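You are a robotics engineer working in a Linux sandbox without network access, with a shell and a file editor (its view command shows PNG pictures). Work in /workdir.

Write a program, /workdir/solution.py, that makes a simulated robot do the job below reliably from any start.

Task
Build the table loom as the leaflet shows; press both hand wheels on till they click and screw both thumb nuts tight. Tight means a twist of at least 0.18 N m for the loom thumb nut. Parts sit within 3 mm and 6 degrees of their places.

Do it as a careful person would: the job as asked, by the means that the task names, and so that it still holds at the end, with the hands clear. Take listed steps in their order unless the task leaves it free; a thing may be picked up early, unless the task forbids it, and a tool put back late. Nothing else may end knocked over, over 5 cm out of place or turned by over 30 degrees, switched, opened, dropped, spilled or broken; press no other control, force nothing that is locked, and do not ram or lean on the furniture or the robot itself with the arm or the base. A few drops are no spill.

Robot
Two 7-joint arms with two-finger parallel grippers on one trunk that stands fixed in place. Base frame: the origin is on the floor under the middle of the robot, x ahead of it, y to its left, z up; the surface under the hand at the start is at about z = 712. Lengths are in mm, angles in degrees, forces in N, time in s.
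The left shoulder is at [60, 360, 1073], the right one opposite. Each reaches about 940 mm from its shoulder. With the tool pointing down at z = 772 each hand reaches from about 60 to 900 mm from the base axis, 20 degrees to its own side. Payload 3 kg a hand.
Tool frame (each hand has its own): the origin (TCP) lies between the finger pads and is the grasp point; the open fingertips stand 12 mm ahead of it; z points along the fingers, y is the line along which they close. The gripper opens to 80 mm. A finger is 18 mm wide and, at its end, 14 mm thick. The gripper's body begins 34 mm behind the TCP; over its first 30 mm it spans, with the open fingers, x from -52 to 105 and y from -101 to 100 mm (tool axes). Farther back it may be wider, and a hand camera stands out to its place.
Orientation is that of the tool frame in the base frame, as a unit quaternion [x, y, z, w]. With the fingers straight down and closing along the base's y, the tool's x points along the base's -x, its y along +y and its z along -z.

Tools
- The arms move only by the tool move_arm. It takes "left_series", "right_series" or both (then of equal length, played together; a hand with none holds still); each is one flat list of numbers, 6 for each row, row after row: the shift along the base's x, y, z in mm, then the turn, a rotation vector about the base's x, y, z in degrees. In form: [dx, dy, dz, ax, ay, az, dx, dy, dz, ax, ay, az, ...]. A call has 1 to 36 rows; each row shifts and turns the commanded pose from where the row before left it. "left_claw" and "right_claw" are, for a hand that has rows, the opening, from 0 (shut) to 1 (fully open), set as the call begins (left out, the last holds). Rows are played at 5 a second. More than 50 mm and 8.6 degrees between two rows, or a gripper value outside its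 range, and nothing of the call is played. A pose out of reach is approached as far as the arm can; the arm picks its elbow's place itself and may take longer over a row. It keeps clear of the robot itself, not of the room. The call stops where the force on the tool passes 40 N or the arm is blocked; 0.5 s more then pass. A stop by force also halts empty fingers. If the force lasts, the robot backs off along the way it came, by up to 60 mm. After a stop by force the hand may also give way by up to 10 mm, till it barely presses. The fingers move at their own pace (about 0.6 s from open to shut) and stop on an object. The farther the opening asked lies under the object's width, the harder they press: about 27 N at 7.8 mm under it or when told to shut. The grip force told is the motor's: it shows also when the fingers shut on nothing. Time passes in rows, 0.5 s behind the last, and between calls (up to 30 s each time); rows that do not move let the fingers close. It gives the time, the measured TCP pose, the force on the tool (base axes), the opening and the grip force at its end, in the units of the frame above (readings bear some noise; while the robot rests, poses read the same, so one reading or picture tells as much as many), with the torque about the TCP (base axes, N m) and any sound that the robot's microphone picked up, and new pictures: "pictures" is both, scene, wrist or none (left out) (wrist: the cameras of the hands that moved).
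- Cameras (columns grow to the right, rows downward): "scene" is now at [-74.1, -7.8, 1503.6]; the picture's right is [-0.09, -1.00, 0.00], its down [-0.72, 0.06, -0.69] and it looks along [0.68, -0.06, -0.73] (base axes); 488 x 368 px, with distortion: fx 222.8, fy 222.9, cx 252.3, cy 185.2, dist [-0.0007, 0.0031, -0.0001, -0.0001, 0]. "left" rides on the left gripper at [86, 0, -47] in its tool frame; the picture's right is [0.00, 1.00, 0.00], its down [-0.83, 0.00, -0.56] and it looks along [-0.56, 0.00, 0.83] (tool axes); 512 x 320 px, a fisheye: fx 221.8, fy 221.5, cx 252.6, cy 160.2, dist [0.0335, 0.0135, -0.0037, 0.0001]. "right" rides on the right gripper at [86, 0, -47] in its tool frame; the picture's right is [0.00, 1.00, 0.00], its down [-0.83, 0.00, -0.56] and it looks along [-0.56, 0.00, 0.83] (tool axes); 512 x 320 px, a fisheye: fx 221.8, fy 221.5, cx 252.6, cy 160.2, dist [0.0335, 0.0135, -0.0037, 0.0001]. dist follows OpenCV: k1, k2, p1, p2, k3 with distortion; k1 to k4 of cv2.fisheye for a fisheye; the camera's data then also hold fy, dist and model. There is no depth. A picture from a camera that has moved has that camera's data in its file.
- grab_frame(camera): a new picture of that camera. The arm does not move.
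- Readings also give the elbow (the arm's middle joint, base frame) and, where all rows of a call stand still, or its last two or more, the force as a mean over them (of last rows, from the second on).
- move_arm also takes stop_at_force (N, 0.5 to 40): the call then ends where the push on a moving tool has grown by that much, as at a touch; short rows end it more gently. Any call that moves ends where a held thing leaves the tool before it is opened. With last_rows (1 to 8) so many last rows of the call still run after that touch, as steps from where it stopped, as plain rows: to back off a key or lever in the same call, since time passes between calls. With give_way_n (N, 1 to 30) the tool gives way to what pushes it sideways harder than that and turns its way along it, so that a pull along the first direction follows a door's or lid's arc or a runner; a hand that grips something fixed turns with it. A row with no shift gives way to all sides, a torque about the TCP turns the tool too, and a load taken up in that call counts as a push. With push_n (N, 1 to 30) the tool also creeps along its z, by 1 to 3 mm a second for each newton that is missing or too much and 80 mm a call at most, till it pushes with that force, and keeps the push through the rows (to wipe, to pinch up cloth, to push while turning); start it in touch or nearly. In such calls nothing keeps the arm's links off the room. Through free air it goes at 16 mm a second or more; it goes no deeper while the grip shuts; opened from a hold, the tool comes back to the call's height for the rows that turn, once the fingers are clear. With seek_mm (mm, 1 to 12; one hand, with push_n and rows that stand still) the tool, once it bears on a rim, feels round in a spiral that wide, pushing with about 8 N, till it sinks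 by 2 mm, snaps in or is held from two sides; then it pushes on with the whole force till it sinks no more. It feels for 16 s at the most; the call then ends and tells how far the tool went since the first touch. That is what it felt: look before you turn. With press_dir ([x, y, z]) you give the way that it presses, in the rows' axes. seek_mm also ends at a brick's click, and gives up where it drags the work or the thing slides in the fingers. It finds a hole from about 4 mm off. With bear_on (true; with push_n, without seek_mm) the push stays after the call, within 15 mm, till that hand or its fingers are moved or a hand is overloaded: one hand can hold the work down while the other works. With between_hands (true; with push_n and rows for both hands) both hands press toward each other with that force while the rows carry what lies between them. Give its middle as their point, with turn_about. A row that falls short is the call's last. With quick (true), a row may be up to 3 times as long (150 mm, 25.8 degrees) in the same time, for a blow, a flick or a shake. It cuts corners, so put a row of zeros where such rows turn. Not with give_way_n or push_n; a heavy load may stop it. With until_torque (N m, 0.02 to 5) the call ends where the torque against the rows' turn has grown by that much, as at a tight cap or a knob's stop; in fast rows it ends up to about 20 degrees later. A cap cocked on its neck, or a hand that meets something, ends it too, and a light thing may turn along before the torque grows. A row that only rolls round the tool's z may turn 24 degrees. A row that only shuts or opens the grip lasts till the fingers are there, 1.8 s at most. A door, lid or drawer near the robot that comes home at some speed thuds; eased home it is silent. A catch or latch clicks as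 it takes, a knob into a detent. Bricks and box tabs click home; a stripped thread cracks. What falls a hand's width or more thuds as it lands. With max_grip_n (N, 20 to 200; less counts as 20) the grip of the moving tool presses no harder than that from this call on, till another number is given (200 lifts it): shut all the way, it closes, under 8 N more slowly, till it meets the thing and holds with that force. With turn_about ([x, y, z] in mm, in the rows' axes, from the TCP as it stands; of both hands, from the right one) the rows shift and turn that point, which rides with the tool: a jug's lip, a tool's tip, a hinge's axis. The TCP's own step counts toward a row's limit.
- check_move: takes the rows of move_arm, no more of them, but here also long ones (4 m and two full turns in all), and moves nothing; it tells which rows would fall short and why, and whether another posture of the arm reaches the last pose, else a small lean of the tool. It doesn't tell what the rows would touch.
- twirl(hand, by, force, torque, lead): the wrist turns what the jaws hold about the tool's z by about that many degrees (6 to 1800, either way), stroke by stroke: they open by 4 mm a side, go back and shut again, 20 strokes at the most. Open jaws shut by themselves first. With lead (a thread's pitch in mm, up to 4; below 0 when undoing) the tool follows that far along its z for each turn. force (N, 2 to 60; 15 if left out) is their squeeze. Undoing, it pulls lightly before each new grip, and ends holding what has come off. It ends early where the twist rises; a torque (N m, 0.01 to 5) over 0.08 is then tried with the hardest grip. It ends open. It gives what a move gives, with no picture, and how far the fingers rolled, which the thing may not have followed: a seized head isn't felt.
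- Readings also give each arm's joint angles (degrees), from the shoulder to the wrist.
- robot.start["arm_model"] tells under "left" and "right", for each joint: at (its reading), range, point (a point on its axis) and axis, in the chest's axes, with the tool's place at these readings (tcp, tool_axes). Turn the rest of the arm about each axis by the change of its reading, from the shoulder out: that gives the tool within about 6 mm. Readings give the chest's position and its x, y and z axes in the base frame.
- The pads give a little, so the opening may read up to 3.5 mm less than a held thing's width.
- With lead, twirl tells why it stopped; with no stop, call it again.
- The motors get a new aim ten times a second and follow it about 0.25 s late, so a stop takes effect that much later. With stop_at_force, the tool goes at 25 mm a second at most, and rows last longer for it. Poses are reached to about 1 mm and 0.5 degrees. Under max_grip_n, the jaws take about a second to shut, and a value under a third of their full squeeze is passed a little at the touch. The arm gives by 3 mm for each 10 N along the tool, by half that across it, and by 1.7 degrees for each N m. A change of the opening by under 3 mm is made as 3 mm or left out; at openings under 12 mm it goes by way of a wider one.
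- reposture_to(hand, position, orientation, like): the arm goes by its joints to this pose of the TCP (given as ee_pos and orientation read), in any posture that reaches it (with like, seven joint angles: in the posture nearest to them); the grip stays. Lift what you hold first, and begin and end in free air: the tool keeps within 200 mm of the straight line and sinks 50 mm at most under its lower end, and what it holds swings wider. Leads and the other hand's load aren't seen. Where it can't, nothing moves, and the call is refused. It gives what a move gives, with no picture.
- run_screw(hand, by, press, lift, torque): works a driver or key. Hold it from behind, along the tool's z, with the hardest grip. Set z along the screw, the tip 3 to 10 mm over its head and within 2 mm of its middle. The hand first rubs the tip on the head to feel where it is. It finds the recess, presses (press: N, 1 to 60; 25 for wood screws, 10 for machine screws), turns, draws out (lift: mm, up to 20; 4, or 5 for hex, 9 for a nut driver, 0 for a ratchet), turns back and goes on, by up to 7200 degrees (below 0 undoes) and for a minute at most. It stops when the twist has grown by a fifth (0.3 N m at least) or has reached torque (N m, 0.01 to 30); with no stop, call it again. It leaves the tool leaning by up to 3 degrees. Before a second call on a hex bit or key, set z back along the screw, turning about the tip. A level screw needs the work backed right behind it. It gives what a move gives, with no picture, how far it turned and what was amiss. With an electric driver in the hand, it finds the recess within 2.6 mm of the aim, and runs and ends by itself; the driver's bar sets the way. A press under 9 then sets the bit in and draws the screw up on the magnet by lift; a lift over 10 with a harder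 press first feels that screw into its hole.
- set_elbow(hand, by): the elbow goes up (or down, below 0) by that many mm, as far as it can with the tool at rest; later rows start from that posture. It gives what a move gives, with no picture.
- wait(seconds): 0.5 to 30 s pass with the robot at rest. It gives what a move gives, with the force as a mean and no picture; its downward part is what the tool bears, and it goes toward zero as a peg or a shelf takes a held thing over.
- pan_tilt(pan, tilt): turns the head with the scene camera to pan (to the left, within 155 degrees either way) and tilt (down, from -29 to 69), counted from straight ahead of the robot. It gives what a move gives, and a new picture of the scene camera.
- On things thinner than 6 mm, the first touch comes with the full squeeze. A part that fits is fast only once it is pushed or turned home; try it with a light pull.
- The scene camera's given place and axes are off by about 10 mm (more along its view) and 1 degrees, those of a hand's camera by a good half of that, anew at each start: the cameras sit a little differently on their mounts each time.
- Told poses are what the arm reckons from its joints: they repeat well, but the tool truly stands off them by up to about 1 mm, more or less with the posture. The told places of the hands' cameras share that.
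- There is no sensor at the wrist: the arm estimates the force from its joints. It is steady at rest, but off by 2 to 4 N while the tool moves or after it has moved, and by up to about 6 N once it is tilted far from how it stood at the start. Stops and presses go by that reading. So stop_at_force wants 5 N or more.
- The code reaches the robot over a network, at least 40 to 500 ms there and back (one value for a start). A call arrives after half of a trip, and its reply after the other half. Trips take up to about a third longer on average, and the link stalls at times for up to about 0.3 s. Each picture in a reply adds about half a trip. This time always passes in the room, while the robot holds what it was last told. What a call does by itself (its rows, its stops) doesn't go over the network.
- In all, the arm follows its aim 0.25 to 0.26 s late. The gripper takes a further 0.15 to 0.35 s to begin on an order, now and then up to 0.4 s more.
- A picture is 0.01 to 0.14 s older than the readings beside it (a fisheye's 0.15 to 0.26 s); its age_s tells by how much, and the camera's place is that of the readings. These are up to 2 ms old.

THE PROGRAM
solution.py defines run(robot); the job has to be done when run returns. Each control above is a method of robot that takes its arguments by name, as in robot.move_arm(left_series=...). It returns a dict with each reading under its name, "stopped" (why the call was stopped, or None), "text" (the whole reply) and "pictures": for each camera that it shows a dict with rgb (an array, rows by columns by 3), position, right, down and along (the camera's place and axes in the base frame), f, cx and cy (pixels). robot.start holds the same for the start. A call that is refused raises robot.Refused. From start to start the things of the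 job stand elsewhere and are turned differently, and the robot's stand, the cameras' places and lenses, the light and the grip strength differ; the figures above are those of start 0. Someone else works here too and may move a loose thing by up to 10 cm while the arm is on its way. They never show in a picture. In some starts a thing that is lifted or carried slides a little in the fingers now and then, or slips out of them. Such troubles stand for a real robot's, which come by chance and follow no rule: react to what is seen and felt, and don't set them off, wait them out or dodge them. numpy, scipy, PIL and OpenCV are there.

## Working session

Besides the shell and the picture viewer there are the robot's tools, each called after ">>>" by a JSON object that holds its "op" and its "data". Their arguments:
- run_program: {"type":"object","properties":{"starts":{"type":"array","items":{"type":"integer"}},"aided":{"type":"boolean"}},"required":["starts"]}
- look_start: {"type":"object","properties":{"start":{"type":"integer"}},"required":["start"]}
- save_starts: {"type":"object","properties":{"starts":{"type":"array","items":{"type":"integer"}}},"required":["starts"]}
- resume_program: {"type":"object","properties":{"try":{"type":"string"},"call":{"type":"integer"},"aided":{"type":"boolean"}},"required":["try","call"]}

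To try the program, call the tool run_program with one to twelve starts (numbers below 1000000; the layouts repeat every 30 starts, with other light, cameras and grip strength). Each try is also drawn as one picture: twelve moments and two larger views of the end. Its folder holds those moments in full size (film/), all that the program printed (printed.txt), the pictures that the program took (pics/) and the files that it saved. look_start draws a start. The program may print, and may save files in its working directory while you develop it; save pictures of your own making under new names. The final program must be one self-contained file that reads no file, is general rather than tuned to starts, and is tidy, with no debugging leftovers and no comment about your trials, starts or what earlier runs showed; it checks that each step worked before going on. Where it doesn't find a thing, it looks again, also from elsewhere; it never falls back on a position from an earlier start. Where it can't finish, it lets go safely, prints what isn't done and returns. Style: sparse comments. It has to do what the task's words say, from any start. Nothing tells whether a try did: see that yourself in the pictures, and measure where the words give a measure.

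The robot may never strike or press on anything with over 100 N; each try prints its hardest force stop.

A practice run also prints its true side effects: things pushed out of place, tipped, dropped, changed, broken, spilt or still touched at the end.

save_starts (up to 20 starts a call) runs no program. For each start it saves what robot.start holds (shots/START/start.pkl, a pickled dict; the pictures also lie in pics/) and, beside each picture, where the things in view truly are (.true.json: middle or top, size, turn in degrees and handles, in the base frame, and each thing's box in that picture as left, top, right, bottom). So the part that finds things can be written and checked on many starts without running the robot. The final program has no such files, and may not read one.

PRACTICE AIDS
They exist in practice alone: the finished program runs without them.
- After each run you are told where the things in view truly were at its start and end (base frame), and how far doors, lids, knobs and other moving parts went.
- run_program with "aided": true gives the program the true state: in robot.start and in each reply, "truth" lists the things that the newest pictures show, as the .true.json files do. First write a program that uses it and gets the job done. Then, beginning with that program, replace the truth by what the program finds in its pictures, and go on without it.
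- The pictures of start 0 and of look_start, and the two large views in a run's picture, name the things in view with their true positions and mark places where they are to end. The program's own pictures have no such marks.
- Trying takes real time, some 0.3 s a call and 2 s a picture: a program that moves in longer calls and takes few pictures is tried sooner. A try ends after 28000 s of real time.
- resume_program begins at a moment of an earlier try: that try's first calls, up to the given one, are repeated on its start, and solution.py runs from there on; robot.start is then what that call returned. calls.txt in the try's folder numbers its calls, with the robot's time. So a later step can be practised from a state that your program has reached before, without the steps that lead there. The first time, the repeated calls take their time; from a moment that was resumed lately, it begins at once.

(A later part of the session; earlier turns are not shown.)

```bash
cd /workdir && cp -r src src_043 2>/dev/null; ls; wc -l src/*.py; grep " HOP " runs/043_start*/log.txt | cut -c1-200 | head -40
```

```text
L
S
dev
mk.py
pics
runs
shots
solution.py
src
src_015
src_020
src_021
src_024
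src_027
src_032
src_034
src_036
src_038
src_039
src_043
start0
tab.py
tmp
up.py
   231 src/a_geom.py
    82 src/b_parts.py
   192 src/c_arm.py
   141 src/d_view.py
   159 src/e_fit.py
   252 src/f_find.py
   329 src/g_plan.py
   254 src/h_look.py
   460 src/i_build.py
  2100 total
runs/043_start317/log.txt: 686 1350.1  HOP near plain n 4 key[-60, -102, 54] t0>21
runs/043_start318/log.txt: 498  897.8  HOP far plain n 4 key[60, 97, 55] t0>19
runs/043_start318/log.txt: 564 1066.9  HOP far press n 4 key[60, 100, 50] t19>0
runs/043_start323/log.txt: 536 1142.5  HOP near press n 4 key[-59, -96, 55] t0>20
runs/043_start323/log.txt: 566 1228.8  HOP near plain n 4 key[-59, -99, 50] t20>0
runs/043_start325/log.txt: 526  980.8  HOP far plain n 4 key[60, -98, 55] t0>21
```

```bash
cd /workdir && cat dev/hop.py; grep -c " st " runs/043_start*/log.txt
```

```text
# ---- practice only: what makes keys hop
D.cap=5000; LIMIT=2400; D.first=True
_init3=Builder.__init__
def init(self,robot):
    _init3(self,robot); S=self.scene.seats
    if int(robot.start['left_ee_pos'][0]*10)%2: S[-3],S[-2]=S[-2],S[-3]
Builder.__init__=init
_screw=Builder.screw
def screw(self,arm,seat,start):
    if not D.first: return _screw(self,arm,seat,start)
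    D.first=False; D.watch=None; D.verbose=False; seen={}; T0=time.time()
    def check(what):
        out=[]
        for t in self.link.state.get('truth') or []:
            c=np.array(t['centre'])-self.scene.kit[:3,3].round(); key=(c[0]>0,c[1]>0); o=seen.setdefault(key,t['tilt']) if 'key' in t['name'] else None
            if o is not None and abs(t['tilt']-o)>7: out.append('key%s t%d>%d'%(c.astype(int).tolist(),o,t['tilt'])); seen[key]=t['tilt']
        log('HOP' if out else 'st',str(seat).split()[0],what,'n',sum('key' in t['name'] for t in self.link.state.get('truth') or []),*out)
    def roll(a,b,dz,pace):
        n=int(np.ceil(abs(b-a)/pace)); arm.play([start@shift(0,0,dz[0]+(dz[1]-dz[0])*k/n)@turn(Z,a+(b-a)*k/n) for k in range(1,n+1)],until_torque=.5)
    for k in range(2):
        arm.grip(0,max_grip_n=20); roll(0,180,(0,.5),8.4); arm.grip(34); roll(180,0,(0,0),23)
    for k in range(1000):
        V=('plain','fast','still','press')[k%4]
        for s in (1,-1):
            a,b=(0,180)[::s]; arm.grip(0,max_grip_n=20)
            if V=='still': arm.go(start,rest=21)
            else: roll(a,b,(1.5,1.5) if V=='press' else (.25-.25*s,.25+.25*s),23 if V=='fast' else 8.4)
            arm.play([start@turn(Z,b*(V!='still'))] if V=='press' else [arm.aim],34,**({'pictures':'scene'} if s<0 else {}))
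        check(V)
        if time.time()-T0>LIMIT: break
    seat.turned=360; seat.fast=True
    return _screw(self,arm,seat,start)
Builder.screw=screw
runs/043_start314/log.txt:0
runs/043_start315/log.txt:59
runs/043_start316/log.txt:54
runs/043_start317/log.txt:56
runs/043_start318/log.txt:51
runs/043_start319/log.txt:57
runs/043_start320/log.txt:57
runs/043_start321/log.txt:55
runs/043_start322/log.txt:56
runs/043_start323/log.txt:48
runs/043_start324/log.txt:58
runs/043_start325/log.txt:56
```

```bash
cd /workdir && cat src/i_build.py
```

```text
# ---------------------------------------------------------------- building

TWIST, PITCH, STROKE, FREE_TURNING = 0.24, 1.0, 180, 1900
RIB_SPACING, BETWEEN_RIBS = 60, 24.0
# For long parts that go into a closed slot: their lower corner, the slot's depth, the first dip and the tilt for it.
HOOKS = {"side": ((80, 0, -10), 10, 5.5, 3.5), "shuttle": ((37, 0, -8), 5, 2.75, 5.0),
         **dict.fromkeys(HEDDLES, ((52.4, 0, 0), 81.3, 4.5, 4.0))}
PATIENCE = 20


def least_mark(thing):
    """Wooden parts stand out less against the wooden loom."""
    return GLIMPSED if "wood" in COLOURS.get(thing.kind, ("wood",)) else 0.8


class Builder(Observer):
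    def descend(self, arm, goal):
        """Lowers the open hand by feel; gives whether the way was free."""
        for pace in (5, 3, 3):
            if not arm.feel(goal, pace) or arm.pose[2, 3] < goal[2, 3] + 2.5:
                return True
            arm.go(shift(0, 0, 2) @ arm.aim)
        return False

    def seize(self, arm, goal, least, most):
        """Goes down and shuts the fingers; comes back unless they meet something of a width in that range."""
        start, opening = arm.aim, arm.width
        if self.descend(arm, goal) and least < arm.grip(0) < most:
            return True
        self.scene.failures.append((arm, goal))
        arm.grip(opening)
        arm.go(start, pace=15)
        return False

    def grasp(self, thing, move):
        """Looks at the thing from just above it, and takes it."""
        arm, scene = move.arm, self.scene
        tips = apply(thing.pose @ move.reach, box(9, move.opening / 2 + 14, (12,)))[:, 2].min()
        above = shift(0, 0, max(35, apply(thing.pose, thing.shape.corners)[:, 2].max() + 16 - tips))
        self.travel(arm, above @ thing.pose @ move.reach, move.opening)
        view = self.look(arm, thing.middle)
        seen, mark = track([view], thing, scene.screens(thing), (1.5, 1.5, 0.4, 0.7, 0.7, 50 / thing.shape.radius))
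        thing.sure = False
        # It may be hidden from here; when looks from elsewhere keep showing it in its place, they have to do.
        if mark > SEEN and norm(seen.middle - thing.middle) < 4:
            thing.pose = seen.pose
        elif thing.setbacks < 3:
            raise Trouble(f"the {thing.kind} is not as last seen")
        self.glide(arm, above @ thing.pose @ move.reach)
        if not self.seize(arm, thing.pose @ move.reach, move.width - 3, move.opening - 4):
            raise Trouble(f"no grip on the {thing.kind}")
        reach = inv(thing.pose) @ arm.pose
        thing.origin, arm.load, arm.gripped, arm.slid = thing.pose, thing, arm.width, arm.width > move.width + 2.5
        arm.hold = arm.first_hold = reach if arm.slid else squared(reach, move.hold)

    def lift(self, arm):
        thing, start = arm.load, arm.aim
        stuck = arm.feel(shift(0, 0, 25) @ start, 5, 6 if self.scene.perched(thing) else 25)
        self.check_load(arm)
        if stuck:
            arm.slid = True
            self.descend(arm, start)
            self.let_go(arm, Z)
            raise Trouble(f"the {thing.kind} is stuck")

    def gauge(self, arm, near):
        """Looks how the load sits between the fingers; gives whether it has stayed as it was."""
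        view, thing, hold = self.look(arm, near), arm.load, arm.first_hold
        down = arm.pose @ turn(Y, np.degrees(np.arctan2(-arm.pose[2, 0], -arm.pose[2, 2])))
        # It has stayed put, sunk under its weight, or been pushed about; the wilder guess has to fit clearly better.
        held, sway = thing.at(arm.pose @ inv(hold)), 0.2 if thing.kind in HEDDLES else 1.5
        tries = [track([view], thing.at(shift(0, 0, -sunk) @ held.pose), self.scene.screens(), spread, 800, down)
                 for sunk, spread in ((0, (1, .4, .7, .4, sway, .4)), (4, (1, .4, 4, .4, sway, .4)), (0, (4, .4, 4, .4, 9, .4)))]
        trusts = 1, 0.94 * (tries[1][0].middle[2] < held.middle[2]), 0.72
        k = np.argmax([mark * trust for (_, mark), trust in zip(tries, trusts)])
        seen, mark = tries[k]
        if mark > GLIMPSED:
            arm.hold = inv(seen.pose) @ arm.pose
            arm.first_hold = arm.hold if k else hold
        moved = norm(apply(inv(arm.first_hold), thing.shape.corners) - apply(inv(hold), thing.shape.corners)).max()
        doubtful = k == 2 and thing.kind not in LOOSE or thing.kind in TALL and (moved > 5 or mark < least_mark(thing))
        arm.slid |= abs(arm.width - arm.gripped) > 2.5 or doubtful and thing.handled < 3
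        return not arm.slid and moved < 4

    def jiggle(self, arm):
        """Rubs the load round on what it has met, so that it may drop in."""
        turns = np.arange(1, 17) * np.pi / 4
        here = shift(0, 0, -2) @ arm.aim
        arm.play([shift(min(a / 4, 2) * np.array([np.cos(a), np.sin(a), 0])) @ here @ turn(Z, 0.5 * np.sin(1.5 * a))
                  for a in turns] + [here, arm.aim])

    def hook(self, arm, goal, end):
        """Dips one end of the load into its slot, draws it up to the slot's end and levels it."""
        corner, depth, dip, tilt = HOOKS[arm.load.kind]
        corner = shift(np.multiply(corner, (end, 1, 1)))
        over, dipped, drawn, level = (
            goal @ shift(end * along, 0, height) @ corner @ turn(Y, end * deg) @ inv(corner) @ arm.hold
            for along, height, deg in ((-3, depth + 4, tilt), (-3, depth - dip, tilt), (1.1, depth - dip, tilt),
                                       (1.1, depth - dip, 0)))
        return arm.feel(over) or arm.feel(dipped, 2) or arm.feel(drawn, 1) or arm.feel(level, 1.5)

    def thread(self, arm, goal, end):
        """Lowers a heddle until its top rail is between the sides; gives whether it caught."""
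        for along in (-0.7, -2.6, 1.4):
            if arm.feel(goal @ shift(end * along, 0, 18) @ arm.hold):
                break
            if not arm.feel(goal @ shift(end * along, 0, 6) @ arm.hold, 2):
                return False
        return True

    def lower(self, arm, goal, entry, exact):
        """Leads the load to its goal by feel; gives whether it got there."""
        way, short, wheel = -unit(entry), np.inf, abs(entry[2]) < 1
        may_jiggle = exact and arm.load.kind == "key"
        slack = 6 if arm.load.kind == "side" else min(5, 0.2 * norm(entry))
        for _ in range(6):
            touched = arm.feel(shift((3 if wheel else 6) * way) @ goal @ arm.hold, 3)
            self.check_load(arm)
            before, short = short, step(arm.pose, goal @ arm.hold)[:3] @ way
            # A wheel that misses its stub first pushes the beam ahead of it, so it has to get beyond its goal.
            if not touched or short < (-1.5 if wheel else 0.5):
                return True
            if short > before - 0.7 or wheel and short < 6:
                if not (may_jiggle and slack <= short < 12):
                    return not wheel and short < slack
                self.jiggle(arm)
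                may_jiggle = False
            elif short > 6 and (arm.load.kind in HEDDLES or not self.gauge(arm, goal[:3, 3])):
                break
        return False

    def fits(self, arm, goal):
        """Whether the load is still held well enough for its seat."""
        pose = self.scene.kit @ goal @ arm.hold
        return not arm.slid and clearance(HAND, [pose], self.scene.obstacles(), arm.width)[0] > -1.5

    def put(self, arm, goal, entry, exact=True):
        """Brings the load into a pose in the kit's frame, against the direction of `entry`; gives whether it got there."""
        scene, kind = self.scene, arm.load.kind
        before, near = shift(entry) @ goal, apply(scene.kit, goal[:3, 3])
        self.travel(arm, shift(0, 0, 20) @ scene.kit @ before @ arm.hold)
        self.gauge(arm, near)
        asides = [0 * Y, 0 * Y] + [s * axis for axis in (np.cross(Y, unit(entry)), Y) for s in (-1.8, 1.8)]
        for aside, end in zip(asides, itertools.cycle((1, -1))):
            for _ in range(3):
                if exact and not self.fits(arm, goal):
                    return False
                self.glide(arm, scene.kit @ before @ arm.hold, pace=10, rest=1)
                steady = self.gauge(arm, near)
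                if norm(step(arm.aim, scene.kit @ before @ arm.hold)) < 2 and (steady or not exact):
                    break
            self.glide(arm, scene.kit @ shift(aside) @ before @ arm.hold)
            start, aim = arm.aim, scene.kit @ shift(aside) @ goal
            touched = exact and kind in HOOKS and self.hook(arm, aim, end)
            caught = exact and kind in HEDDLES and (touched or self.thread(arm, aim, end))
            if not caught and self.lower(arm, aim, scene.kit[:3, :3] @ entry, exact):
                return True
            arm.feel(start, 5, 25)
            # A heddle that has caught turns between the fingers, which its end-on view does not show.
            arm.slid |= kind in HEDDLES
            self.askew |= exact
        return False

    def let_go(self, arm, way):
        thing, arm.load = arm.load, None
        thing.pose, thing.handled, thing.sure = arm.pose @ inv(arm.hold), thing.handled + 1, not arm.slid
        arm.grip(arm.width + RELEASE)
        arm.go(shift(32 * way) @ arm.aim, pace=10, rest=1)

    def set_down(self, arm, goal):
        """Puts the load on the mat or back into its holder, if need be on whatever it meets there."""
        thing = arm.load
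        if not self.put(arm, goal, (15 if thing.kind in LOOSE else 25) * Z, exact=False):
            arm.slid = True
            self.descend(arm, shift(0, 0, -40) @ arm.aim)
        self.let_go(arm, Z)
        thing.pose, thing.sure = self.scene.kit @ goal, thing.sure and np.abs(goal[2, :3]).max() > 0.999

    def hand_over(self, giver, pose, hold, width):
        """Passes the load to the other hand, and gives that hand."""
        thing, taker, back = giver.load, next(arm for arm in self.arms if arm is not giver), shift(0, 0, -40)
        self.travel(giver, pose @ giver.hold)
        self.gauge(giver, pose[:3, 3])
        held = thing.at(giver.pose @ inv(giver.hold))
        self.travel(taker, held.pose @ hold @ back @ back, width + 12, alone=False)
        self.glide(taker, held.pose @ hold @ back, pace=15, rest=1)
        held, mark = track([taker.snap()], held, fingers(giver.pose, giver.width), (1.5, 1.5, 1.5, 1, 1, 1))
        self.glide(taker, held.pose @ hold @ back)
        taken = mark > GLIMPSED and not taker.feel(held.pose @ hold) and abs(taker.grip(0) - width) < 4
        loser = giver if taken else taker
        loser.grip(loser.width + 12)
        loser.go(loser.aim @ back @ back, pace=15)
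        if not taken:
            giver.slid = True
            raise Trouble(f"the other hand missed the {thing.kind}")
        giver.load, taker.load, taker.gripped, taker.slid = None, thing, taker.width, True
        taker.hold = taker.first_hold = hold
        return taker

    def shows_seated(self, seat, views):
        """Whether the views show the seat's part in its place, and where they show it."""
        thing, others = seat.part, self.scene.screens(seat.part)
        frame, play = shift(thing.middle) @ turn(rotvec(self.scene.kit)), np.array([1 + 2 * (thing.kind == "wheel"), 0.7, 0.7])
        (_, mark), (seen, rival) = (track(views, thing, others, k * np.r_[play, np.full(3, 30 / thing.shape.radius)], 800, frame)
                                    for k in (1, 4))
        miss = step(thing.pose, seen.pose)
        close = rival < mark + 0.12 or norm(miss[:3] / play) < 3 and norm(miss[3:]) < 4
        # From one side alone, a cocked key may look much like a seated one.
        doubt = 0.3 * (thing.kind == "key" and len(views) == 1)
        return mark > least_mark(thing) + doubt and close, seen.pose

    def check_seat(self, seat, views):
        """Makes sure that the seat's part is in its place, from more sides if in doubt."""
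        thing = seat.part
        thing.pose = min((self.scene.kit @ seat.pose @ T for T in seat.turns), key=lambda T: norm(step(T, thing.pose)))
        for k in range(3):
            if k == len(views):
                views.append(self.look_at(thing, views, thing.shape.radius + np.array([100, 130, 170])))
            seated, pose = self.shows_seated(seat, views)
            if seated:
                return
        seat.done = False
        if not seat.fast:
            seat.part, thing.pose, thing.sure = None, pose, False
        raise Trouble(f"the {thing.kind} does not sit right")

    def carry(self, thing, seats, aside=False):
        if not thing.sure:
            self.inspect(thing)
        move = self.scene.plan(thing, seats, aside)
        thing.setbacks += 1
        if not move:
            thing.sure = False
            self.slide_heddles(thing)
            raise Trouble(f"no way to take the {thing.kind}")
        arm, seat = move.arm, move.seat
        self.grasp(thing, move)
        self.lift(arm)
        thing.setbacks, clicks = 0, self.link.clicks
        if move.handover and not arm.slid:
            arm, thing.origin = self.hand_over(arm, *move.handover), self.scene.kit @ move.goal
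        if arm.slid or not seat:
            return self.set_down(arm, self.scene.resting_place(arm) if arm.slid else move.goal)
        if not self.put(arm, move.goal, seat.entry):
            arm.slid = True
            raise Trouble(f"the {thing.kind} does not go in")
        self.let_go(arm, unit(self.scene.kit[:3, :3] @ seat.entry))
        view = self.look(arm, thing.middle)
        seat.part, seat.clicks = thing, clicks
        self.confirm(seat, view)

    def confirm(self, seat, *views):
        self.check_seat(seat, list(views))
        seat.done = seat.kind not in ("wheel", "nut")

    def spare(self, kind):
        seated = [s.part for s in self.scene.seats]
        return [t for t in self.scene.parts if t.kind == kind and t not in seated]

    def free_seats(self, kind):
        return [s for s in self.scene.seats if s.kind == kind and not s.part]

    def clear_way(self):
        """Sets aside the loose things that the rising loom would shut in."""
        scene = self.scene
        for thing in [t for kind in LOOSE for t in self.spare(kind) if not t.handled and t.setbacks < 4]:
            x, y, _ = apply(inv(scene.kit), thing.middle)
            if x > -150 and abs(y) < 230:
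                if not thing.sure:
                    self.inspect(thing)
                seats = self.free_seats(thing.kind)
                if x > 0 and scene.pickups(thing)[0].min() > 5:
                    self.slide_heddles(thing)
                if scene.pickups(thing, seats[0])[0].min() > scene.pickups(thing)[0].min() + 1.5:
                    self.carry(thing, seats, aside=True)

    def slide_heddles(self, thing):
        """Draws the heddles forward into the next holder, if that opens the way to the thing."""
        scene = self.scene
        goals = {t: shift(-58, y, MAT_Z) @ turn(Z, yaw)
                 for kind, y, yaw in (("blue heddle", 225, 0), ("yellow heddle", 167.5, 3)) for t in self.spare(kind)}
        rests = [t.pose for t in goals]
        for t, goal in goals.items():
            t.pose = scene.kit @ goal
        cost, lanes = scene.pickups(thing)[0].min(), [t.boxes for t in goals]
        for t, pose in zip(goals, rests):
            t.pose = pose
        blockers = [t for kind in LOOSE for t in self.spare(kind) if any(t.boxes.gaps(lane).min() < 6 for lane in lanes)]
        if cost >= scene.pickups(thing)[0].min() - 1 or any(np.isinf(scene.pickups(t)[0].min()) for t in blockers):
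            return
        for t in blockers:
            self.carry(t, self.free_seats(t.kind), aside=True)
        for t, goal in goals.items():
            if norm(step(t.pose, scene.kit @ goal)) > 8:
                self.slide(t, goal)

    def slide(self, heddle, goal):
        scene = self.scene
        holds = np.array([tool((42, 0, 83), yaw, lean) for yaw in (0, 180) for lean in SLIGHT])
        cost = sum(scene.strain(pose @ holds, 25.0, scene.obstacles(heddle)) for pose in (heddle.pose, scene.kit @ goal))
        k, j = np.unravel_index(cost.argmin(), cost.shape)
        if np.isfinite(cost[k, j]):
            arm = self.arms[k]
            self.grasp(heddle, Move(cost[k, j], arm, holds[j], holds[j], 9.4, 25.0, goal))
            arm.feel(scene.kit @ goal @ arm.hold)
            self.check_load(arm)
            self.let_go(arm, Z)

    def straighten(self):
        """Sets the sides upright in their slots by shutting the fingers on their studs."""
        scene, self.askew = self.scene, False
        for seat in [s for s in scene.seats[:2] if s.part and self.free_seats("bar")]:
            poses = np.array([tool((seat.pose[0, 3], 0, 118), yaw, lean) for yaw in (90, -90) for lean in SLIGHT])
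            cost = scene.strain(scene.kit @ poses, 70.0, scene.obstacles(seat.part))
            k, j = np.unravel_index(cost.argmin(), cost.shape)
            if np.isfinite(cost[k, j]):
                arm = self.arms[k]
                self.travel(arm, shift(0, 0, 35) @ scene.kit @ poses[j], 70)
                self.look(arm, apply(scene.kit, poses[j, :3, 3]))
                if self.seize(arm, scene.kit @ poses[j], 3, 9):
                    arm.grip(30)
                    arm.go(shift(0, 0, 35) @ arm.aim, pace=15)

    def press(self, seat):
        """Pushes a wheel along its stub till it clicks, while the other hand holds the loom."""
        scene, clicks = self.scene, seat.clicks
        for holder, hold, presser, touch in scene.press_postures(seat.part)[:1]:
            way = scene.kit[:3, 0]
            self.travel(holder, shift(0, 0, 60) @ hold, 60)
            if not self.seize(holder, hold, 9, 15):
                raise Trouble("no hold on the loom")
            try:
                holder.go(shift(0, 0, -4) @ hold, pace=1)
                self.travel(presser, shift(-22 * way) @ touch, 0, alone=False)
                presser.go(shift(-5 * way) @ touch, pace=6)
                rest = presser.force
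                for depth in np.arange(-3.5, 24, 1.5):
                    stopped = presser.go(shift(depth * way) @ touch)
                    beyond = step(touch, presser.pose)[:3] @ way
                    if stopped or self.link.clicks > clicks or (rest - presser.force) @ way > 33 or beyond > 12:
                        break
                presser.go(shift(-22 * way) @ touch, pace=5)
            finally:
                holder.go(hold, pace=1)
                holder.grip(30)
                holder.go(shift(0, 0, 60) @ hold, pace=15)
            attempt(self.travel, presser, presser.home, None, False)
            scene.failures += [(presser, touch)] * (self.link.clicks == clicks)
        if self.link.clicks == clicks:
            self.check_seat(seat, [])
            raise Trouble("the wheel does not click")
        seat.pose[0, 3], seat.done, seat.fast, self.askew = WHEEL_HOME, True, True, not self.free_seats("wheel")

    def screw(self, arm, seat, start):
        """Turns a nut stroke by stroke, at the end in small steps, until it bears the twist."""
        deg, torques = 0, []
        for _ in range(20):
            arm.go(start @ turn(Z, deg))
            torques.append(arm.torque)
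            free = seat.turned < FREE_TURNING
            width = arm.grip(0, max_grip_n=20 if free else 36)
            if not 20 < width < 28:
                return
            seat.fast, seat.turned = True, seat.turned - deg
            for deg in [*range(deg + 12, STROKE, 12)] * (not free) + [STROKE]:
                stopped = arm.go(start @ shift(0, 0, PITCH * deg / 360) @ turn(Z, deg), until_torque=0.5)
                torques.append(arm.torque)
                width, slipped = min(width, arm.width), arm.width > width + 0.55
                hard = stopped or slipped or min(torques[-2:]) - np.median(torques[-12:]) > TWIST
                if hard:
                    break
            # The reading wanders while the arm moves, but its fall at letting go is true.
            # To ride up a rib, the pads have to pass a peak of well over the twist.
            arm.grip(34)
            seat.turned, twist = seat.turned + deg, torques[-1] - arm.torque
            if hard and not free and twist > (TWIST / 2 if slipped else TWIST):
                seat.done = True
                return print(f"The {seat} bears about {twist:.2f} N m after {seat.turned / 360:.2f} turns.")
            # The next grip comes just past the middle between two ribs: short of it, it would jerk the nut loose.
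            deg = (deg + (3 if width < BETWEEN_RIBS + 0.3 * free else 18)) % RIB_SPACING

    def tighten(self, seat):
        scene, nut = self.scene, seat.part
        poses = np.array([tool((*seat.pose[:2, 3], NUT_HOME + 10), yaw) for yaw in range(180, -180, -15)])
        cost = scene.strain(scene.kit @ poses, 38.0, scene.obstacles(nut))
        cost += [np.abs(arm.chain.split(scene.kit @ poses)[2] + 45) / 30 for arm in self.arms]
        cost = np.max([np.roll(cost, -k, 1) for k in range(STROKE // 15 + 1)], 0)
        k, j = np.unravel_index(cost.argmin(), cost.shape)
        arm = self.arms[k]
        self.travel(arm, shift(0, 0, 30) @ scene.kit @ poses[j] @ turn(Z, STROKE / 2), 38)
        seen, mark = track([self.look(arm, nut.middle)], nut, scene.screens(nut), (1.5, 1.5, 1.5, 1, 1, 0))
        if mark > SEEN:
            start = shift((seen.middle - nut.middle) * (1, 1, 0)) @ scene.kit @ poses[j]
            arm.go(shift(0, 0, 20) @ start, pace=10)
            if self.descend(arm, start):
                self.screw(arm, seat, start)
            arm.grip(38, max_grip_n=200)
            arm.go(shift(0, 0, 35) @ arm.aim, pace=10, rest=1)
        seat.pose[2, 3] = NUT_HOME if seat.done else max(NUT_HOME, NUT_START - PITCH * seat.turned / 360)
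        self.check_seat(seat, [self.look(arm, nut.middle)])
        if not seat.done:
            raise Trouble("the nut does not get tight")

    def review(self):
        """Makes sure that no key has been shaken out."""
        for seat in self.scene.seats:
            if seat.kind == "key":
                attempt(self.confirm, seat)

    def advance(self, seat):
        scene = self.scene
        while scene.lost:
            thing = scene.lost.pop()
            self.search(thing.kind, thing)
        if seat.turned > 4 * FREE_TURNING:
            raise Trouble("the nut spins freely")
        if seat.part:
            return {"wheel": self.press, "nut": self.tighten}.get(seat.kind, self.confirm)(seat)
        if seat.kind == "side":
            self.clear_way()
        if self.askew:
            self.straighten()
        if not self.spare(seat.kind):
            self.search(seat.kind)
        thing = min(self.spare(seat.kind), key=lambda t: (t.setbacks // 2, abs(apply(inv(scene.kit), t.middle)[1] - 290)))
        self.carry(thing, self.free_seats(seat.kind) if seat.kind == "key" else [seat])

    def free_hands(self):
        for arm in self.arms:
            if arm.load:
                self.set_down(arm, self.scene.resting_place(arm))

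    def withdraw(self):
        self.free_hands()
        for arm in self.arms:
            self.travel(arm, arm.home, alone=False)

    def undone(self):
        return [seat for seat in self.scene.seats if not seat.done]

    def build(self):
        if not (attempt(self.survey) or attempt(self.survey)):
            return
        fewest, idle = len(self.undone()), 0
        while self.undone() and idle < PATIENCE:
            if attempt(self.free_hands):
                attempt(self.advance, self.undone()[0])
            if not self.undone():
                self.review()
            idle = 0 if len(self.undone()) < fewest else idle + 1
            fewest = min(fewest, len(self.undone()))
        any(attempt(self.withdraw) for _ in range(3))


def run(robot):
    builder = Builder(robot)
    builder.build()
    undone = ", ".join(map(str, builder.undone()))
    print(f"Not done: {undone}." if undone else "The loom is built.")
```

```bash
cd /workdir && cat src/g_plan.py
```

```text
# ---------------------------------------------------------------- planning

class Seat:
    """A part's place in the kit's frame; `entry` leads from there to where the part is still free."""

    def __init__(self, kind, pose, entry, turns=(np.eye(4), turn(Z, 180))):
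        self.kind, self.pose, self.entry, self.turns = kind, pose, entry, turns
        self.part, self.done, self.fast, self.clicks, self.turned = None, False, False, 0, 0

    def __str__(self):
        x, y = self.pose[:2, 3].tolist()
        words = ["near" * (-70 < x < 0), "far" * (x > 0), "left" * (y > 20), "right" * (y < -20), self.kind]
        return " ".join(filter(None, words))


WHEEL_HOME, NUT_START, NUT_HOME = -81.5, 124.5, 118.5


def leaflet():
    across = turn(Z, 90)
    return ([Seat("side", shift(x, 0, 0) @ across, 17 * Z) for x in (-60, 60)]
            + [Seat("beam", shift(0, y, 30), 36 * Z, [np.eye(4)]) for y in (100, -100)]
            + [Seat("key", shift(x, y, 51) @ across, 19 * Z) for y in (100, -100) for x in (60, -60)]
            + [Seat("wheel", shift(-83, y, 30), -17 * X, [turn(X, a) for a in range(-30, 31, 15)]) for y in (100, -100)]
            + [Seat("rod", shift(0, y, 42), 22 * Z) for y in (62, -62)]
            + [Seat("blue heddle", shift(0, 16, 20), 88 * Z), Seat("yellow heddle", shift(0, -16, 20), 88 * Z),
               Seat("bar", shift(0, 0, 107), 27 * Z)]
            + [Seat("nut", shift(x, 0, NUT_START), 11 * Z, [turn(Z, a) for a in range(0, 360, 90)]) for x in (60, -60)]
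            + [Seat("shuttle", shift(0, 0, 115), 12 * Z)])


def grasps(*families):
    """Tool poses in a part's frame, the widths gripped and their costs."""
    rows = [(frame @ tool((0, 0, 0), yaw, lean) @ shift(x, 0, -back), width,
             cost + (back - backs[0]) ** 2 / 40 + abs(x) / 5)
            for frame, width, leans, backs, asides, cost in families
            for yaw, lean, back, x in itertools.product((0, 180), leans, backs, asides)]
    return [np.array(column) for column in zip(*rows)]


SLIGHT, ROUND, FINE = range(-30, 31, 10), range(-180, 180, 15), range(-178, 180, 4)
SELDOM = 3.0
GRASPS = {
    "side": grasps((shift(0, 0, 92), 12, SLIGHT, [0, 3], [0], 0),
                   (shift(0, 0, 78) @ turn(Z, 90), 68, range(-65, 66, 5), [8, 12, 16], [0], SELDOM)),
    "beam": grasps(*[(shift(x, 0, 0), 25, SLIGHT, [3, 6], [0], abs(x) / 20) for x in (0, -25, 25)]),
    "rod": grasps(*[(shift(x, 0, 0) @ turn(X, roll), 15.5, SLIGHT, [6, 7.5, 9], [0], abs(roll) / 15 + abs(x) / 20)
                    for roll in (0, -5, 5, -9, 9) for x in (0, -25, 25)]),
    "blue heddle": grasps((shift(0, 0, 76), 9.4, SLIGHT[1:-1], [0], [0], 0)),
    "key": grasps((shift(0, 0, 5), 18.4, ROUND, [2, 5, 8], [0], 0),
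                  (shift(0, 0, 6) @ turn(Z, 90), 26, ROUND, [2, 5, 8, 11], [0], 0.3),
                  (turn(X, 90), 26, ROUND, [3, 6, 9], [0], 0.8),
                  (shift(0, 0, 5), 18.4, FINE, [6, 9], [-4, 0, 4], SELDOM),
                  (shift(0, 0, 5) @ turn(Z, 90), 26, FINE, [6, 9], [-4, 0, 4], SELDOM)),
    "wheel": grasps((np.eye(4), 39, ROUND, [2, 5], [0], 0), (np.eye(4), 39, ROUND, [8], [0], 2),
                    (np.eye(4), 39, FINE, [8], [-4, 4], SELDOM),
                    *[(turn(X, spin), 39, ROUND, [5, 8], [0], SELDOM) for spin in range(20, 180, 20)]),
    "bar": grasps(*[(shift(x, 0, 0), 52, SLIGHT, [3, 6, 9], [0], abs(x) / 15) for x in (0, -25, 25)]),
    "nut": grasps(*[(shift(0, 0, 2) @ turn(Z, yaw), 24, leans, backs, asides, 0) for yaw in range(0, 180, 20)
                    for leans, backs, asides in ((ROUND, [5, 8, 11], [0]),
                                                 ([-150, *ROUND[10:15], 150], [8, 11], [-4, 4]))]),
    "shuttle": grasps(*[(shift(x, 0, 0) @ turn(X, roll), width, leans, backs, [0], abs(x) / 12) for x in (0, -12, 12)
                        for roll, width, leans, backs in ((0, 22, ROUND[8:17], [6, 9, 12]), (90, 16.5, ROUND, [4, 8]),
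                                                          (180, 22, ROUND[9:16], [6, 9]))]),
}
GRASPS["yellow heddle"] = GRASPS["blue heddle"]
# By how much the closing fingers may roll and turn a thing on the ground.
SKEWS = {"key": ([0, -10, 10], [0, -12, 12, -18, 18, -24, 24]), "nut": ([0, -8, 8, -15, 15], [0]),
         "shuttle": ([0, -10, 10, -20, 20], [0, -20, 20, -38, 38, -50, 50]),
         "beam": ([0, -12, 12], [0, -20, 20]), "rod": ([0], [0, -20, 20]), "bar": ([0, -10, 10], [0])}
# A key up on the loom may be rolled far, but any turn would wedge it in its slot.
PERCHED = [0, -10, 10, -20, 20, -30, 30, -40, 40]

HAND = Boxes.around(mirrored([box(9, (0, 14), (-6, 12)), box(10, (1, 18), (-12, -6)), box(10.5, (1, 22), (-18, -12)),
                              box(10.5, (1, 26), (-35, -18))], 1)
                    + [box(22, 103, (-48, -33)), box(28, 103, (-60, -48)), box(34, 104, (-110, -60)),
                       box((-54, -28), 17, (-80, -43)), box((70, 107), 17, (-80, -41)), box((30, 102), 17, (-125, -65)),
                       box(52, 52, (-260, -110)), box(95, 95, (-400, -230))])
JAWS = np.array([Y] * 4 + [-Y] * 4 + [0 * Y] * 8) / 2


def clearance(boxes, poses, obstacles, openings=None, rise=0.0):
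    """For each pose how far the boxes keep from the obstacles."""
    poses, gaps = np.array(poses), [np.zeros(0)]
    centres = boxes.centre + np.zeros((len(poses), 1, 1))
    if openings is not None:
        centres = centres + JAWS * np.reshape(openings, (-1, 1, 1))
    for k in range(0, len(poses), 60):
        R, p = poses[k:k + 60, :3, :3], poses[k:k + 60, None, :3, 3]
        group = Boxes((centres[k:k + 60] @ R.transpose(0, 2, 1) + p).reshape(-1, 3),
                      (R[:, None] @ boxes.axes).reshape(-1, 3, 3), np.tile(boxes.half, (len(R), 1)))
        gaps.append(group.gaps(obstacles, 16.0, rise).reshape(len(R), -1).min(1))
    return np.concatenate(gaps)


def leaning(poses):
    return np.degrees(np.arccos(np.clip(-poses[..., 2, 2], -1, 1)))


def squared(reach, hold):
    """The tool's pose in a thing's frame once the pads have turned and pushed the thing onto the hold's closing line."""
    T = shift(hold[:3, 3]) @ swing(reach[:3, 1], hold[:3, 1]) @ shift(-hold[:3, 3]) @ reach
    return T @ shift(0, (hold - T)[:3, 3] @ hold[:3, 1], 0)


def ways_up(thing):
    """The thing's own directions that may point up at a stopover, the best first."""
    up = thing.pose[2, :3]
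    ways = [Z] + ([axis for axis in (X, -X, Y, -Y) if axis @ up > 0.5] or [X, Y] * int(up[2] < 0))
    return ways + [up] * all(angle(up, way) > 8 for way in ways)


class Move:
    """One pick and place: `reach` and `hold` are tool poses in the thing's frame before and after the fingers shut."""

    def __init__(self, cost, arm, reach, hold, width, opening, goal, seat=None, handover=None):
        self.cost, self.arm, self.reach, self.hold = cost, arm, reach, hold
        self.width, self.opening, self.goal, self.seat, self.handover = width, opening, goal, seat, handover


class Scene:
    """What is known to stand where, and what the arms can do among it."""

    def __init__(self, kit, arms):
        self.kit, self.arms, self.seats = kit, arms, leaflet()
        self.mat, self.base = Thing("mat", kit, MAT), Thing("base", kit, BASE)
        self.holders = [Thing("holder", kit, shape) for shape in HOLDERS]
        self.parts = [Thing(kind, kit @ pose) for kind, pose in NESTS]
        self.room = [Thing("table", kit, TABLE)]
        self.failures, self.lost = [], []

    def move_kit(self, move):
        self.kit = move @ self.kit
        for thing in [self.mat, self.base] + self.standing():
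            thing.pose = move @ thing.pose

    def standing(self, but=None):
        held = [arm.load for arm in self.arms]
        return self.holders + [t for t in self.parts if t is not but and t not in held]

    def screens(self, but=None):
        return [self.base] + self.standing(but) + self.room[1:]

    def perched(self, thing):
        return thing.kind == "key" and apply(inv(self.kit), thing.middle)[2] > 40

    def obstacles(self, but=None, until=None):
        """Boxes around everything, with the loom built up to a seat if one is given."""
        coming = self.seats[:self.seats.index(until)] if until else []
        ghosts = [Thing(s.kind, self.kit @ s.pose) for s in coming if not s.part and s.kind != until.kind]
        return Boxes.join([t.boxes for t in [self.mat, self.room[0]] + self.screens(but) + ghosts])

    def strain(self, poses, openings, obstacles, least=0.5, shut=None, steepest=66):
        """For each arm and tool pose how awkward it is to come down to; infinite where it can't be had."""
        openings = np.broadcast_to(np.minimum(openings, 80), len(poses))
        cost = np.full((len(self.arms), len(poses)), np.inf)
        i = np.nonzero(leaning(poses) < steepest)[0]
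        gap = clearance(HAND, poses[i], obstacles, openings[i], RISE)
        i, gap = i[gap > least], gap[gap > least]
        if shut is not None:
            gap = np.minimum(gap, clearance(HAND, poses[i], obstacles, shut[i]) + 1)
            i, gap = i[gap > least], gap[gap > least]
        for k, arm in enumerate(self.arms if len(i) else []):
            q, margin = arm.chain.solve(poses[i])
            ease = (leaning(poses[i]) / 45) ** 2 + 3 / (gap + 1 - min(least, 0.5)) + 5 / (np.abs(margin) + 1) + np.maximum(-q[:, 5], 0) / 15
            for pose in [pose for who, pose in self.failures if who is arm]:
                apart = ((poses[i] - pose) ** 2 * (1, 1, 1, 1e-4)).sum((1, 2))
                ease += 3 * np.exp(-apart / 0.3)
            cost[k, i] = np.where(margin > 1.5, ease, np.inf)
        return cost

    def pickups(self, thing, until=None):
        """For each arm and grasp the least cost of taking the thing, with the reach and the opening for that."""
        holds, widths, costs = GRASPS[thing.kind]
        obstacles, plain = self.obstacles(thing, until), shift(-thing.middle) @ thing.pose @ holds
        across = unit(np.cross(plain[:, :3, 1], Z))
        cost = np.full((len(self.arms), len(holds)), np.inf)
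        reach, opening = np.zeros(cost.shape + (4, 4)), np.zeros(cost.shape)
        if clearance(thing.shape.boxes, [shift(0, 0, 25) @ thing.pose], obstacles, None, RISE)[0] < -4:
            return cost, reach, opening
        rolls, skews = (PERCHED, [0]) if self.perched(thing) else SKEWS.get(thing.kind, ([0], [0]))
        turned = [shift(thing.middle + Z) @ turn(Z, skew / 2) @ shift(-thing.middle) @ thing.pose for skew in skews]
        room = clearance(thing.shape.boxes, turned, obstacles)
        least = 0.5 - 0.7 * min(thing.setbacks, 3)
        for roll, skew, play in itertools.product(rolls, np.compress(room > min(room[0], 0) - 3.5, skews), (16, 7)):
            poses = plain.copy()
            poses[:, :3] = Rotation.from_rotvec(np.radians(roll) * across).as_matrix() @ plain[:, :3]
            poses = shift(thing.middle) @ turn(Z, skew) @ poses
            slant = np.radians(np.hypot(roll, skew))
            breadth = (widths + 18 * np.sin(slant)) / np.cos(slant) + play
            extra = costs + abs(skew) / 18 + abs(roll) / 10 + (16 - play) / 12
            i = np.nonzero(extra + (leaning(poses) / 45) ** 2 < np.minimum(cost.min() + 2.2, cost.min(0) - 0.3))[0]
            total = np.full(cost.shape, np.inf)
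            total[:, i] = self.strain(poses[i], breadth[i], obstacles, least, widths[i]) + extra[i]
            k, g = np.nonzero(total < cost)
            cost[k, g], reach[k, g], opening[k, g] = total[k, g], inv(thing.pose) @ poses[g], breadth[g]
        return cost, reach, opening

    def free_places(self, thing):
        """Roomy places on the mat that the loom won't crowd, the handiest first."""
        places = lattice(np.arange(-170, 41, 15), np.arange(-325, 326, 15), MAT_Z).reshape(-1, 3)
        places = places[(places[:, 0] < -140) | (np.abs(places[:, 1]) > 220)]
        posts = Boxes.around([box(1, 1, (0, 40)) + p for p in places]).at(self.kit)
        room = posts.gaps(Boxes.join([t.boxes for t in self.screens(thing)]), 42.0)
        merit, chosen = room - np.abs(apply(self.kit, places)[:, 1] + 100) / 30 - places[:, 0] / 30, []
        for i in np.argsort(-merit):
            if all(norm(places[i] - p) > 120 for p in chosen):
                chosen.append(places[i])
        return chosen[:4]

    def stopovers(self, thing):
        """Batches of poses in the kit's frame that set the thing down, each with the rank of its way up."""
        shape, screens = thing.shape, Boxes.join([t.boxes for t in self.screens(thing)])
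        if thing.kind in TALL:
            poses = np.array([pose @ turn(Z, yaw) for kind, pose in NESTS if kind == thing.kind for yaw in (0, 180)])
            yield 0, poses[clearance(shape.boxes, self.kit @ poses, screens) > 0]
            return
        for place, (level, up) in itertools.product(self.free_places(thing), enumerate(ways_up(thing))):
            poses = [turn(Z, yaw) @ upright(up) for yaw in range(0, 360, 30)]
            poses = np.array([shift(place - Z * apply(T, shape.corners)[:, 2].min()) @ T for T in poses])
            yield level, poses[clearance(shape.boxes, self.kit @ poses, screens) > 8]

    def plan(self, thing, seats, aside=False):
        """The first move on the thing's cheapest way to one of the seats; with `aside`, on a way with a stopover."""
        holds, widths, costs = GRASPS[thing.kind]
        cost, reach, opening = self.pickups(thing)
        used = np.isfinite(cost).any(0) | (costs < SELDOM)
        holds, widths, costs = holds[used], widths[used], costs[used]
        cost, reach, opening = cost[:, used], reach[:, used], opening[:, used]
        obstacles, moves = self.obstacles(thing, seats[0]), []

        def offer(goal, seat, rest):
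            k, g = np.unravel_index((cost + rest).argmin(), cost.shape)
            if np.isfinite(cost[k, g] + rest[k, g]) and not (aside and seat):
                moves.append(Move(cost[k, g] + rest[k, g], self.arms[k], reach[k, g], holds[g], widths[g], opening[k, g],
                                  goal, seat))
            return rest

        onward = np.min([offer(s.pose @ T, s, self.strain(self.kit @ s.pose @ T @ holds, widths + RELEASE, obstacles))
                         for s in seats for T in s.turns], 0)
        detour = 1.5 + 2 * min(thing.handled, 2)
        for level, goals in self.stopovers(thing):
            if all(m.cost > cost.min() + (detour + 3.5) * (1 + level) for m in moves) and np.isfinite(cost.min()):
                for goal in goals:
                    there = self.strain(self.kit @ goal @ holds, widths + 14, obstacles)
                    rest = min((there + costs + onward).min(), 15 + 8 * level)
                    onward = np.minimum(onward, offer(goal, None, there + detour + rest))
        if thing.kind in RESTS and all(m.cost > cost.min() + 12 for m in moves) and np.isfinite(cost.min()):
            moves += self.handovers(thing, holds, widths, costs, cost, reach, opening)
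        return min(moves, key=lambda m: m.cost, default=None)

    def handovers(self, thing, holds, widths, costs, taking, reach, opening):
        """Moves that stand the thing upright by passing it from one hand to the other."""
        obstacles, middle = self.obstacles(thing), sum(arm.home[:3, 3] for arm in self.arms) / 2
        goals = [goal for level, batch in self.stopovers(thing) for goal in batch[::3] if not level]
        placing = np.array([self.strain(self.kit @ goal @ holds, widths + 14, obstacles) + costs for goal in goals])
        for k, arm in enumerate(self.arms if goals else []):
            onward = placing[:, 1 - k].min(0)
            for g in [g for g in np.argsort(taking[k])[:30] if np.isfinite(taking[k, g])]:
                giver = Boxes(HAND.centre + JAWS * widths[g], HAND.axes, HAND.half).at(holds[g])
                h = np.nonzero(np.isfinite(onward) & (holds[:, :3, 2] @ holds[g, :3, 2] < 0.5))[0]
                gap = np.min([clearance(HAND, holds[h] @ shift(0, 0, -back), giver, widths[h] + play)
                              for back, play in ((0, 0), (0, 12), (15, 12))], 0)
                h, gap = h[gap > 2], gap[gap > 2]
                # The hands point at each other from their own sides, and as far downward as they can.
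                across = arm.side * unit(holds[h, :3, 2] - holds[g, :3, 2])
                ahead = unit(np.cross(across, 0.1 * holds[g, :3, 0] - holds[h, :3, 2] - holds[g, :3, 2]))
                poses = np.tile(shift(middle - 90 * Z), (len(h), 1, 1))
                poses[:, :3, :3] = np.stack([ahead, across, np.cross(ahead, across)], 1)
                cost = (self.strain(poses @ holds[g], 40, obstacles, steepest=92)[k] + taking[k, g] + 5 / gap
                        + self.strain(poses @ holds[h], 40, obstacles, steepest=92)[1 - k] + onward[h])
                for n in [n for n in np.argsort(cost)[:1] if np.isfinite(cost[n])]:
                    yield Move(cost[n], arm, reach[k, g], holds[g], widths[g], opening[k, g],
                               goals[placing[:, 1 - k, h[n]].argmin()], None, (poses[n], holds[h[n]], widths[h[n]]))

    def resting_place(self, arm):
        """Where, in the kit's frame, an arm can put its load down as it holds it now."""
        thing, places = arm.load, [(99, inv(self.kit) @ arm.load.origin)]
        for level, goals in self.stopovers(thing) if thing.kind in LOOSE else []:
            cost = self.strain(self.kit @ goals @ arm.hold, arm.width + 14, self.obstacles())[self.arms.index(arm)]
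            places += zip(cost + 2 * level + len(places) / 20, goals)
        return min(places, key=lambda p: p[0])[1]

    def viewpoints(self, thing, taken, distances):
        """Arms and tool poses for a look at the thing from a new side, the best first."""
        choices = list(itertools.product(range(-180, 180, 30), (8, 30, 50), distances))
        poses = np.array([facing(thing.middle, *c) for c in choices])
        cost = self.strain(poses, 80.0, self.obstacles(), 12)
        probes = thing.middle + np.vstack([np.eye(3), -np.eye(3)[:2]]) * min(thing.shape.radius * 0.6, 12)
        screens = [t for t in self.screens(thing) if norm(t.middle - thing.middle) < t.shape.radius + 150]
        for j in np.nonzero(np.isfinite(cost).any(0))[0]:
            eye = apply(poses[j], EYE)
            hidden = np.any([t.hides(eye, probes, 0) for t in screens] + [np.zeros(5, bool)], 0).mean()
            new = min([angle(eye - thing.middle, view.eye - thing.middle) for view in taken] + [55])
            cost[:, j] += 5 * hidden - new / 16 + choices[j][2] / 70
            cost[:, j] += [norm(step(arm.aim, poses[j]) * (1, 1, 1, 3, 3, 3)) / 700 for arm in self.arms]
        order = np.dstack(np.unravel_index(np.argsort(cost, None), cost.shape))[0]
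        return [(self.arms[k], poses[j]) for k, j in order if np.isfinite(cost[k, j])]

    def press_postures(self, wheel):
        """Ways for one hand to hold the far side by its post while the other's fingertips touch the wheel."""
        obstacles = self.obstacles(self.seats[1].part)
        holds = np.array([self.kit @ tool((60, 0, 93), yaw, lean) for yaw in (90, -90) for lean in range(-30, 31, 10)])
        face, presses = apply(inv(self.kit), wheel.middle) - 8 * X, []
        for roll, lean, yaw in itertools.product(range(-45, 46, 15), (15, 30, 45), range(-180, 180, 15)):
            T = turn(X, roll) @ turn(Y, -lean) @ tool((0, 0, 0), yaw)
            tips = apply(T, box(9, 14, (12,)))
            weight = np.exp(2 * (tips[:, 0] - tips[:, 0].max()))
            presses.append(self.kit @ shift(face - (tips[:, 0].max(), *(weight @ tips / weight.sum())[1:])) @ T)
        presses = np.array(presses)
        hold_cost = self.strain(holds, 30.0, obstacles)
        press_cost = self.strain(shift(-6 * self.kit[:3, 0]) @ presses, 0.0, obstacles, 4.5) - (leaning(presses) / 55) ** 2
        ways = []
        for h, p in ((0, 1), (1, 0)):
            i, j = np.nonzero(np.isfinite(hold_cost[h]))[0], np.nonzero(np.isfinite(press_cost[p]))[0]
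            if len(i) and len(j):
                a, b = self.arms[h].chain.balls(holds[i]), self.arms[p].chain.balls(presses[j])
                for m, own in zip(i, a):
                    apart = (norm(own[:, None, :3] - b[:, None, :, :3]) - own[:, None, 3] - b[:, None, :, 3]).min((1, 2))
                    cost = hold_cost[h, m] + press_cost[p, j] + np.maximum(70 - apart, 0) ** 2 / 800
                    ways += [(cost[n], self.arms[h], holds[m], self.arms[p], presses[j[n]]) for n in np.argsort(cost)[:2]]
        return [way[1:] for way in sorted(ways, key=lambda w: w[0])]


RELEASE, RISE = 7.0, 160.0
LOOSE = ("key", "nut", "shuttle")
HEDDLES = ("blue heddle", "yellow heddle")
TALL = ("side",) + HEDDLES
```

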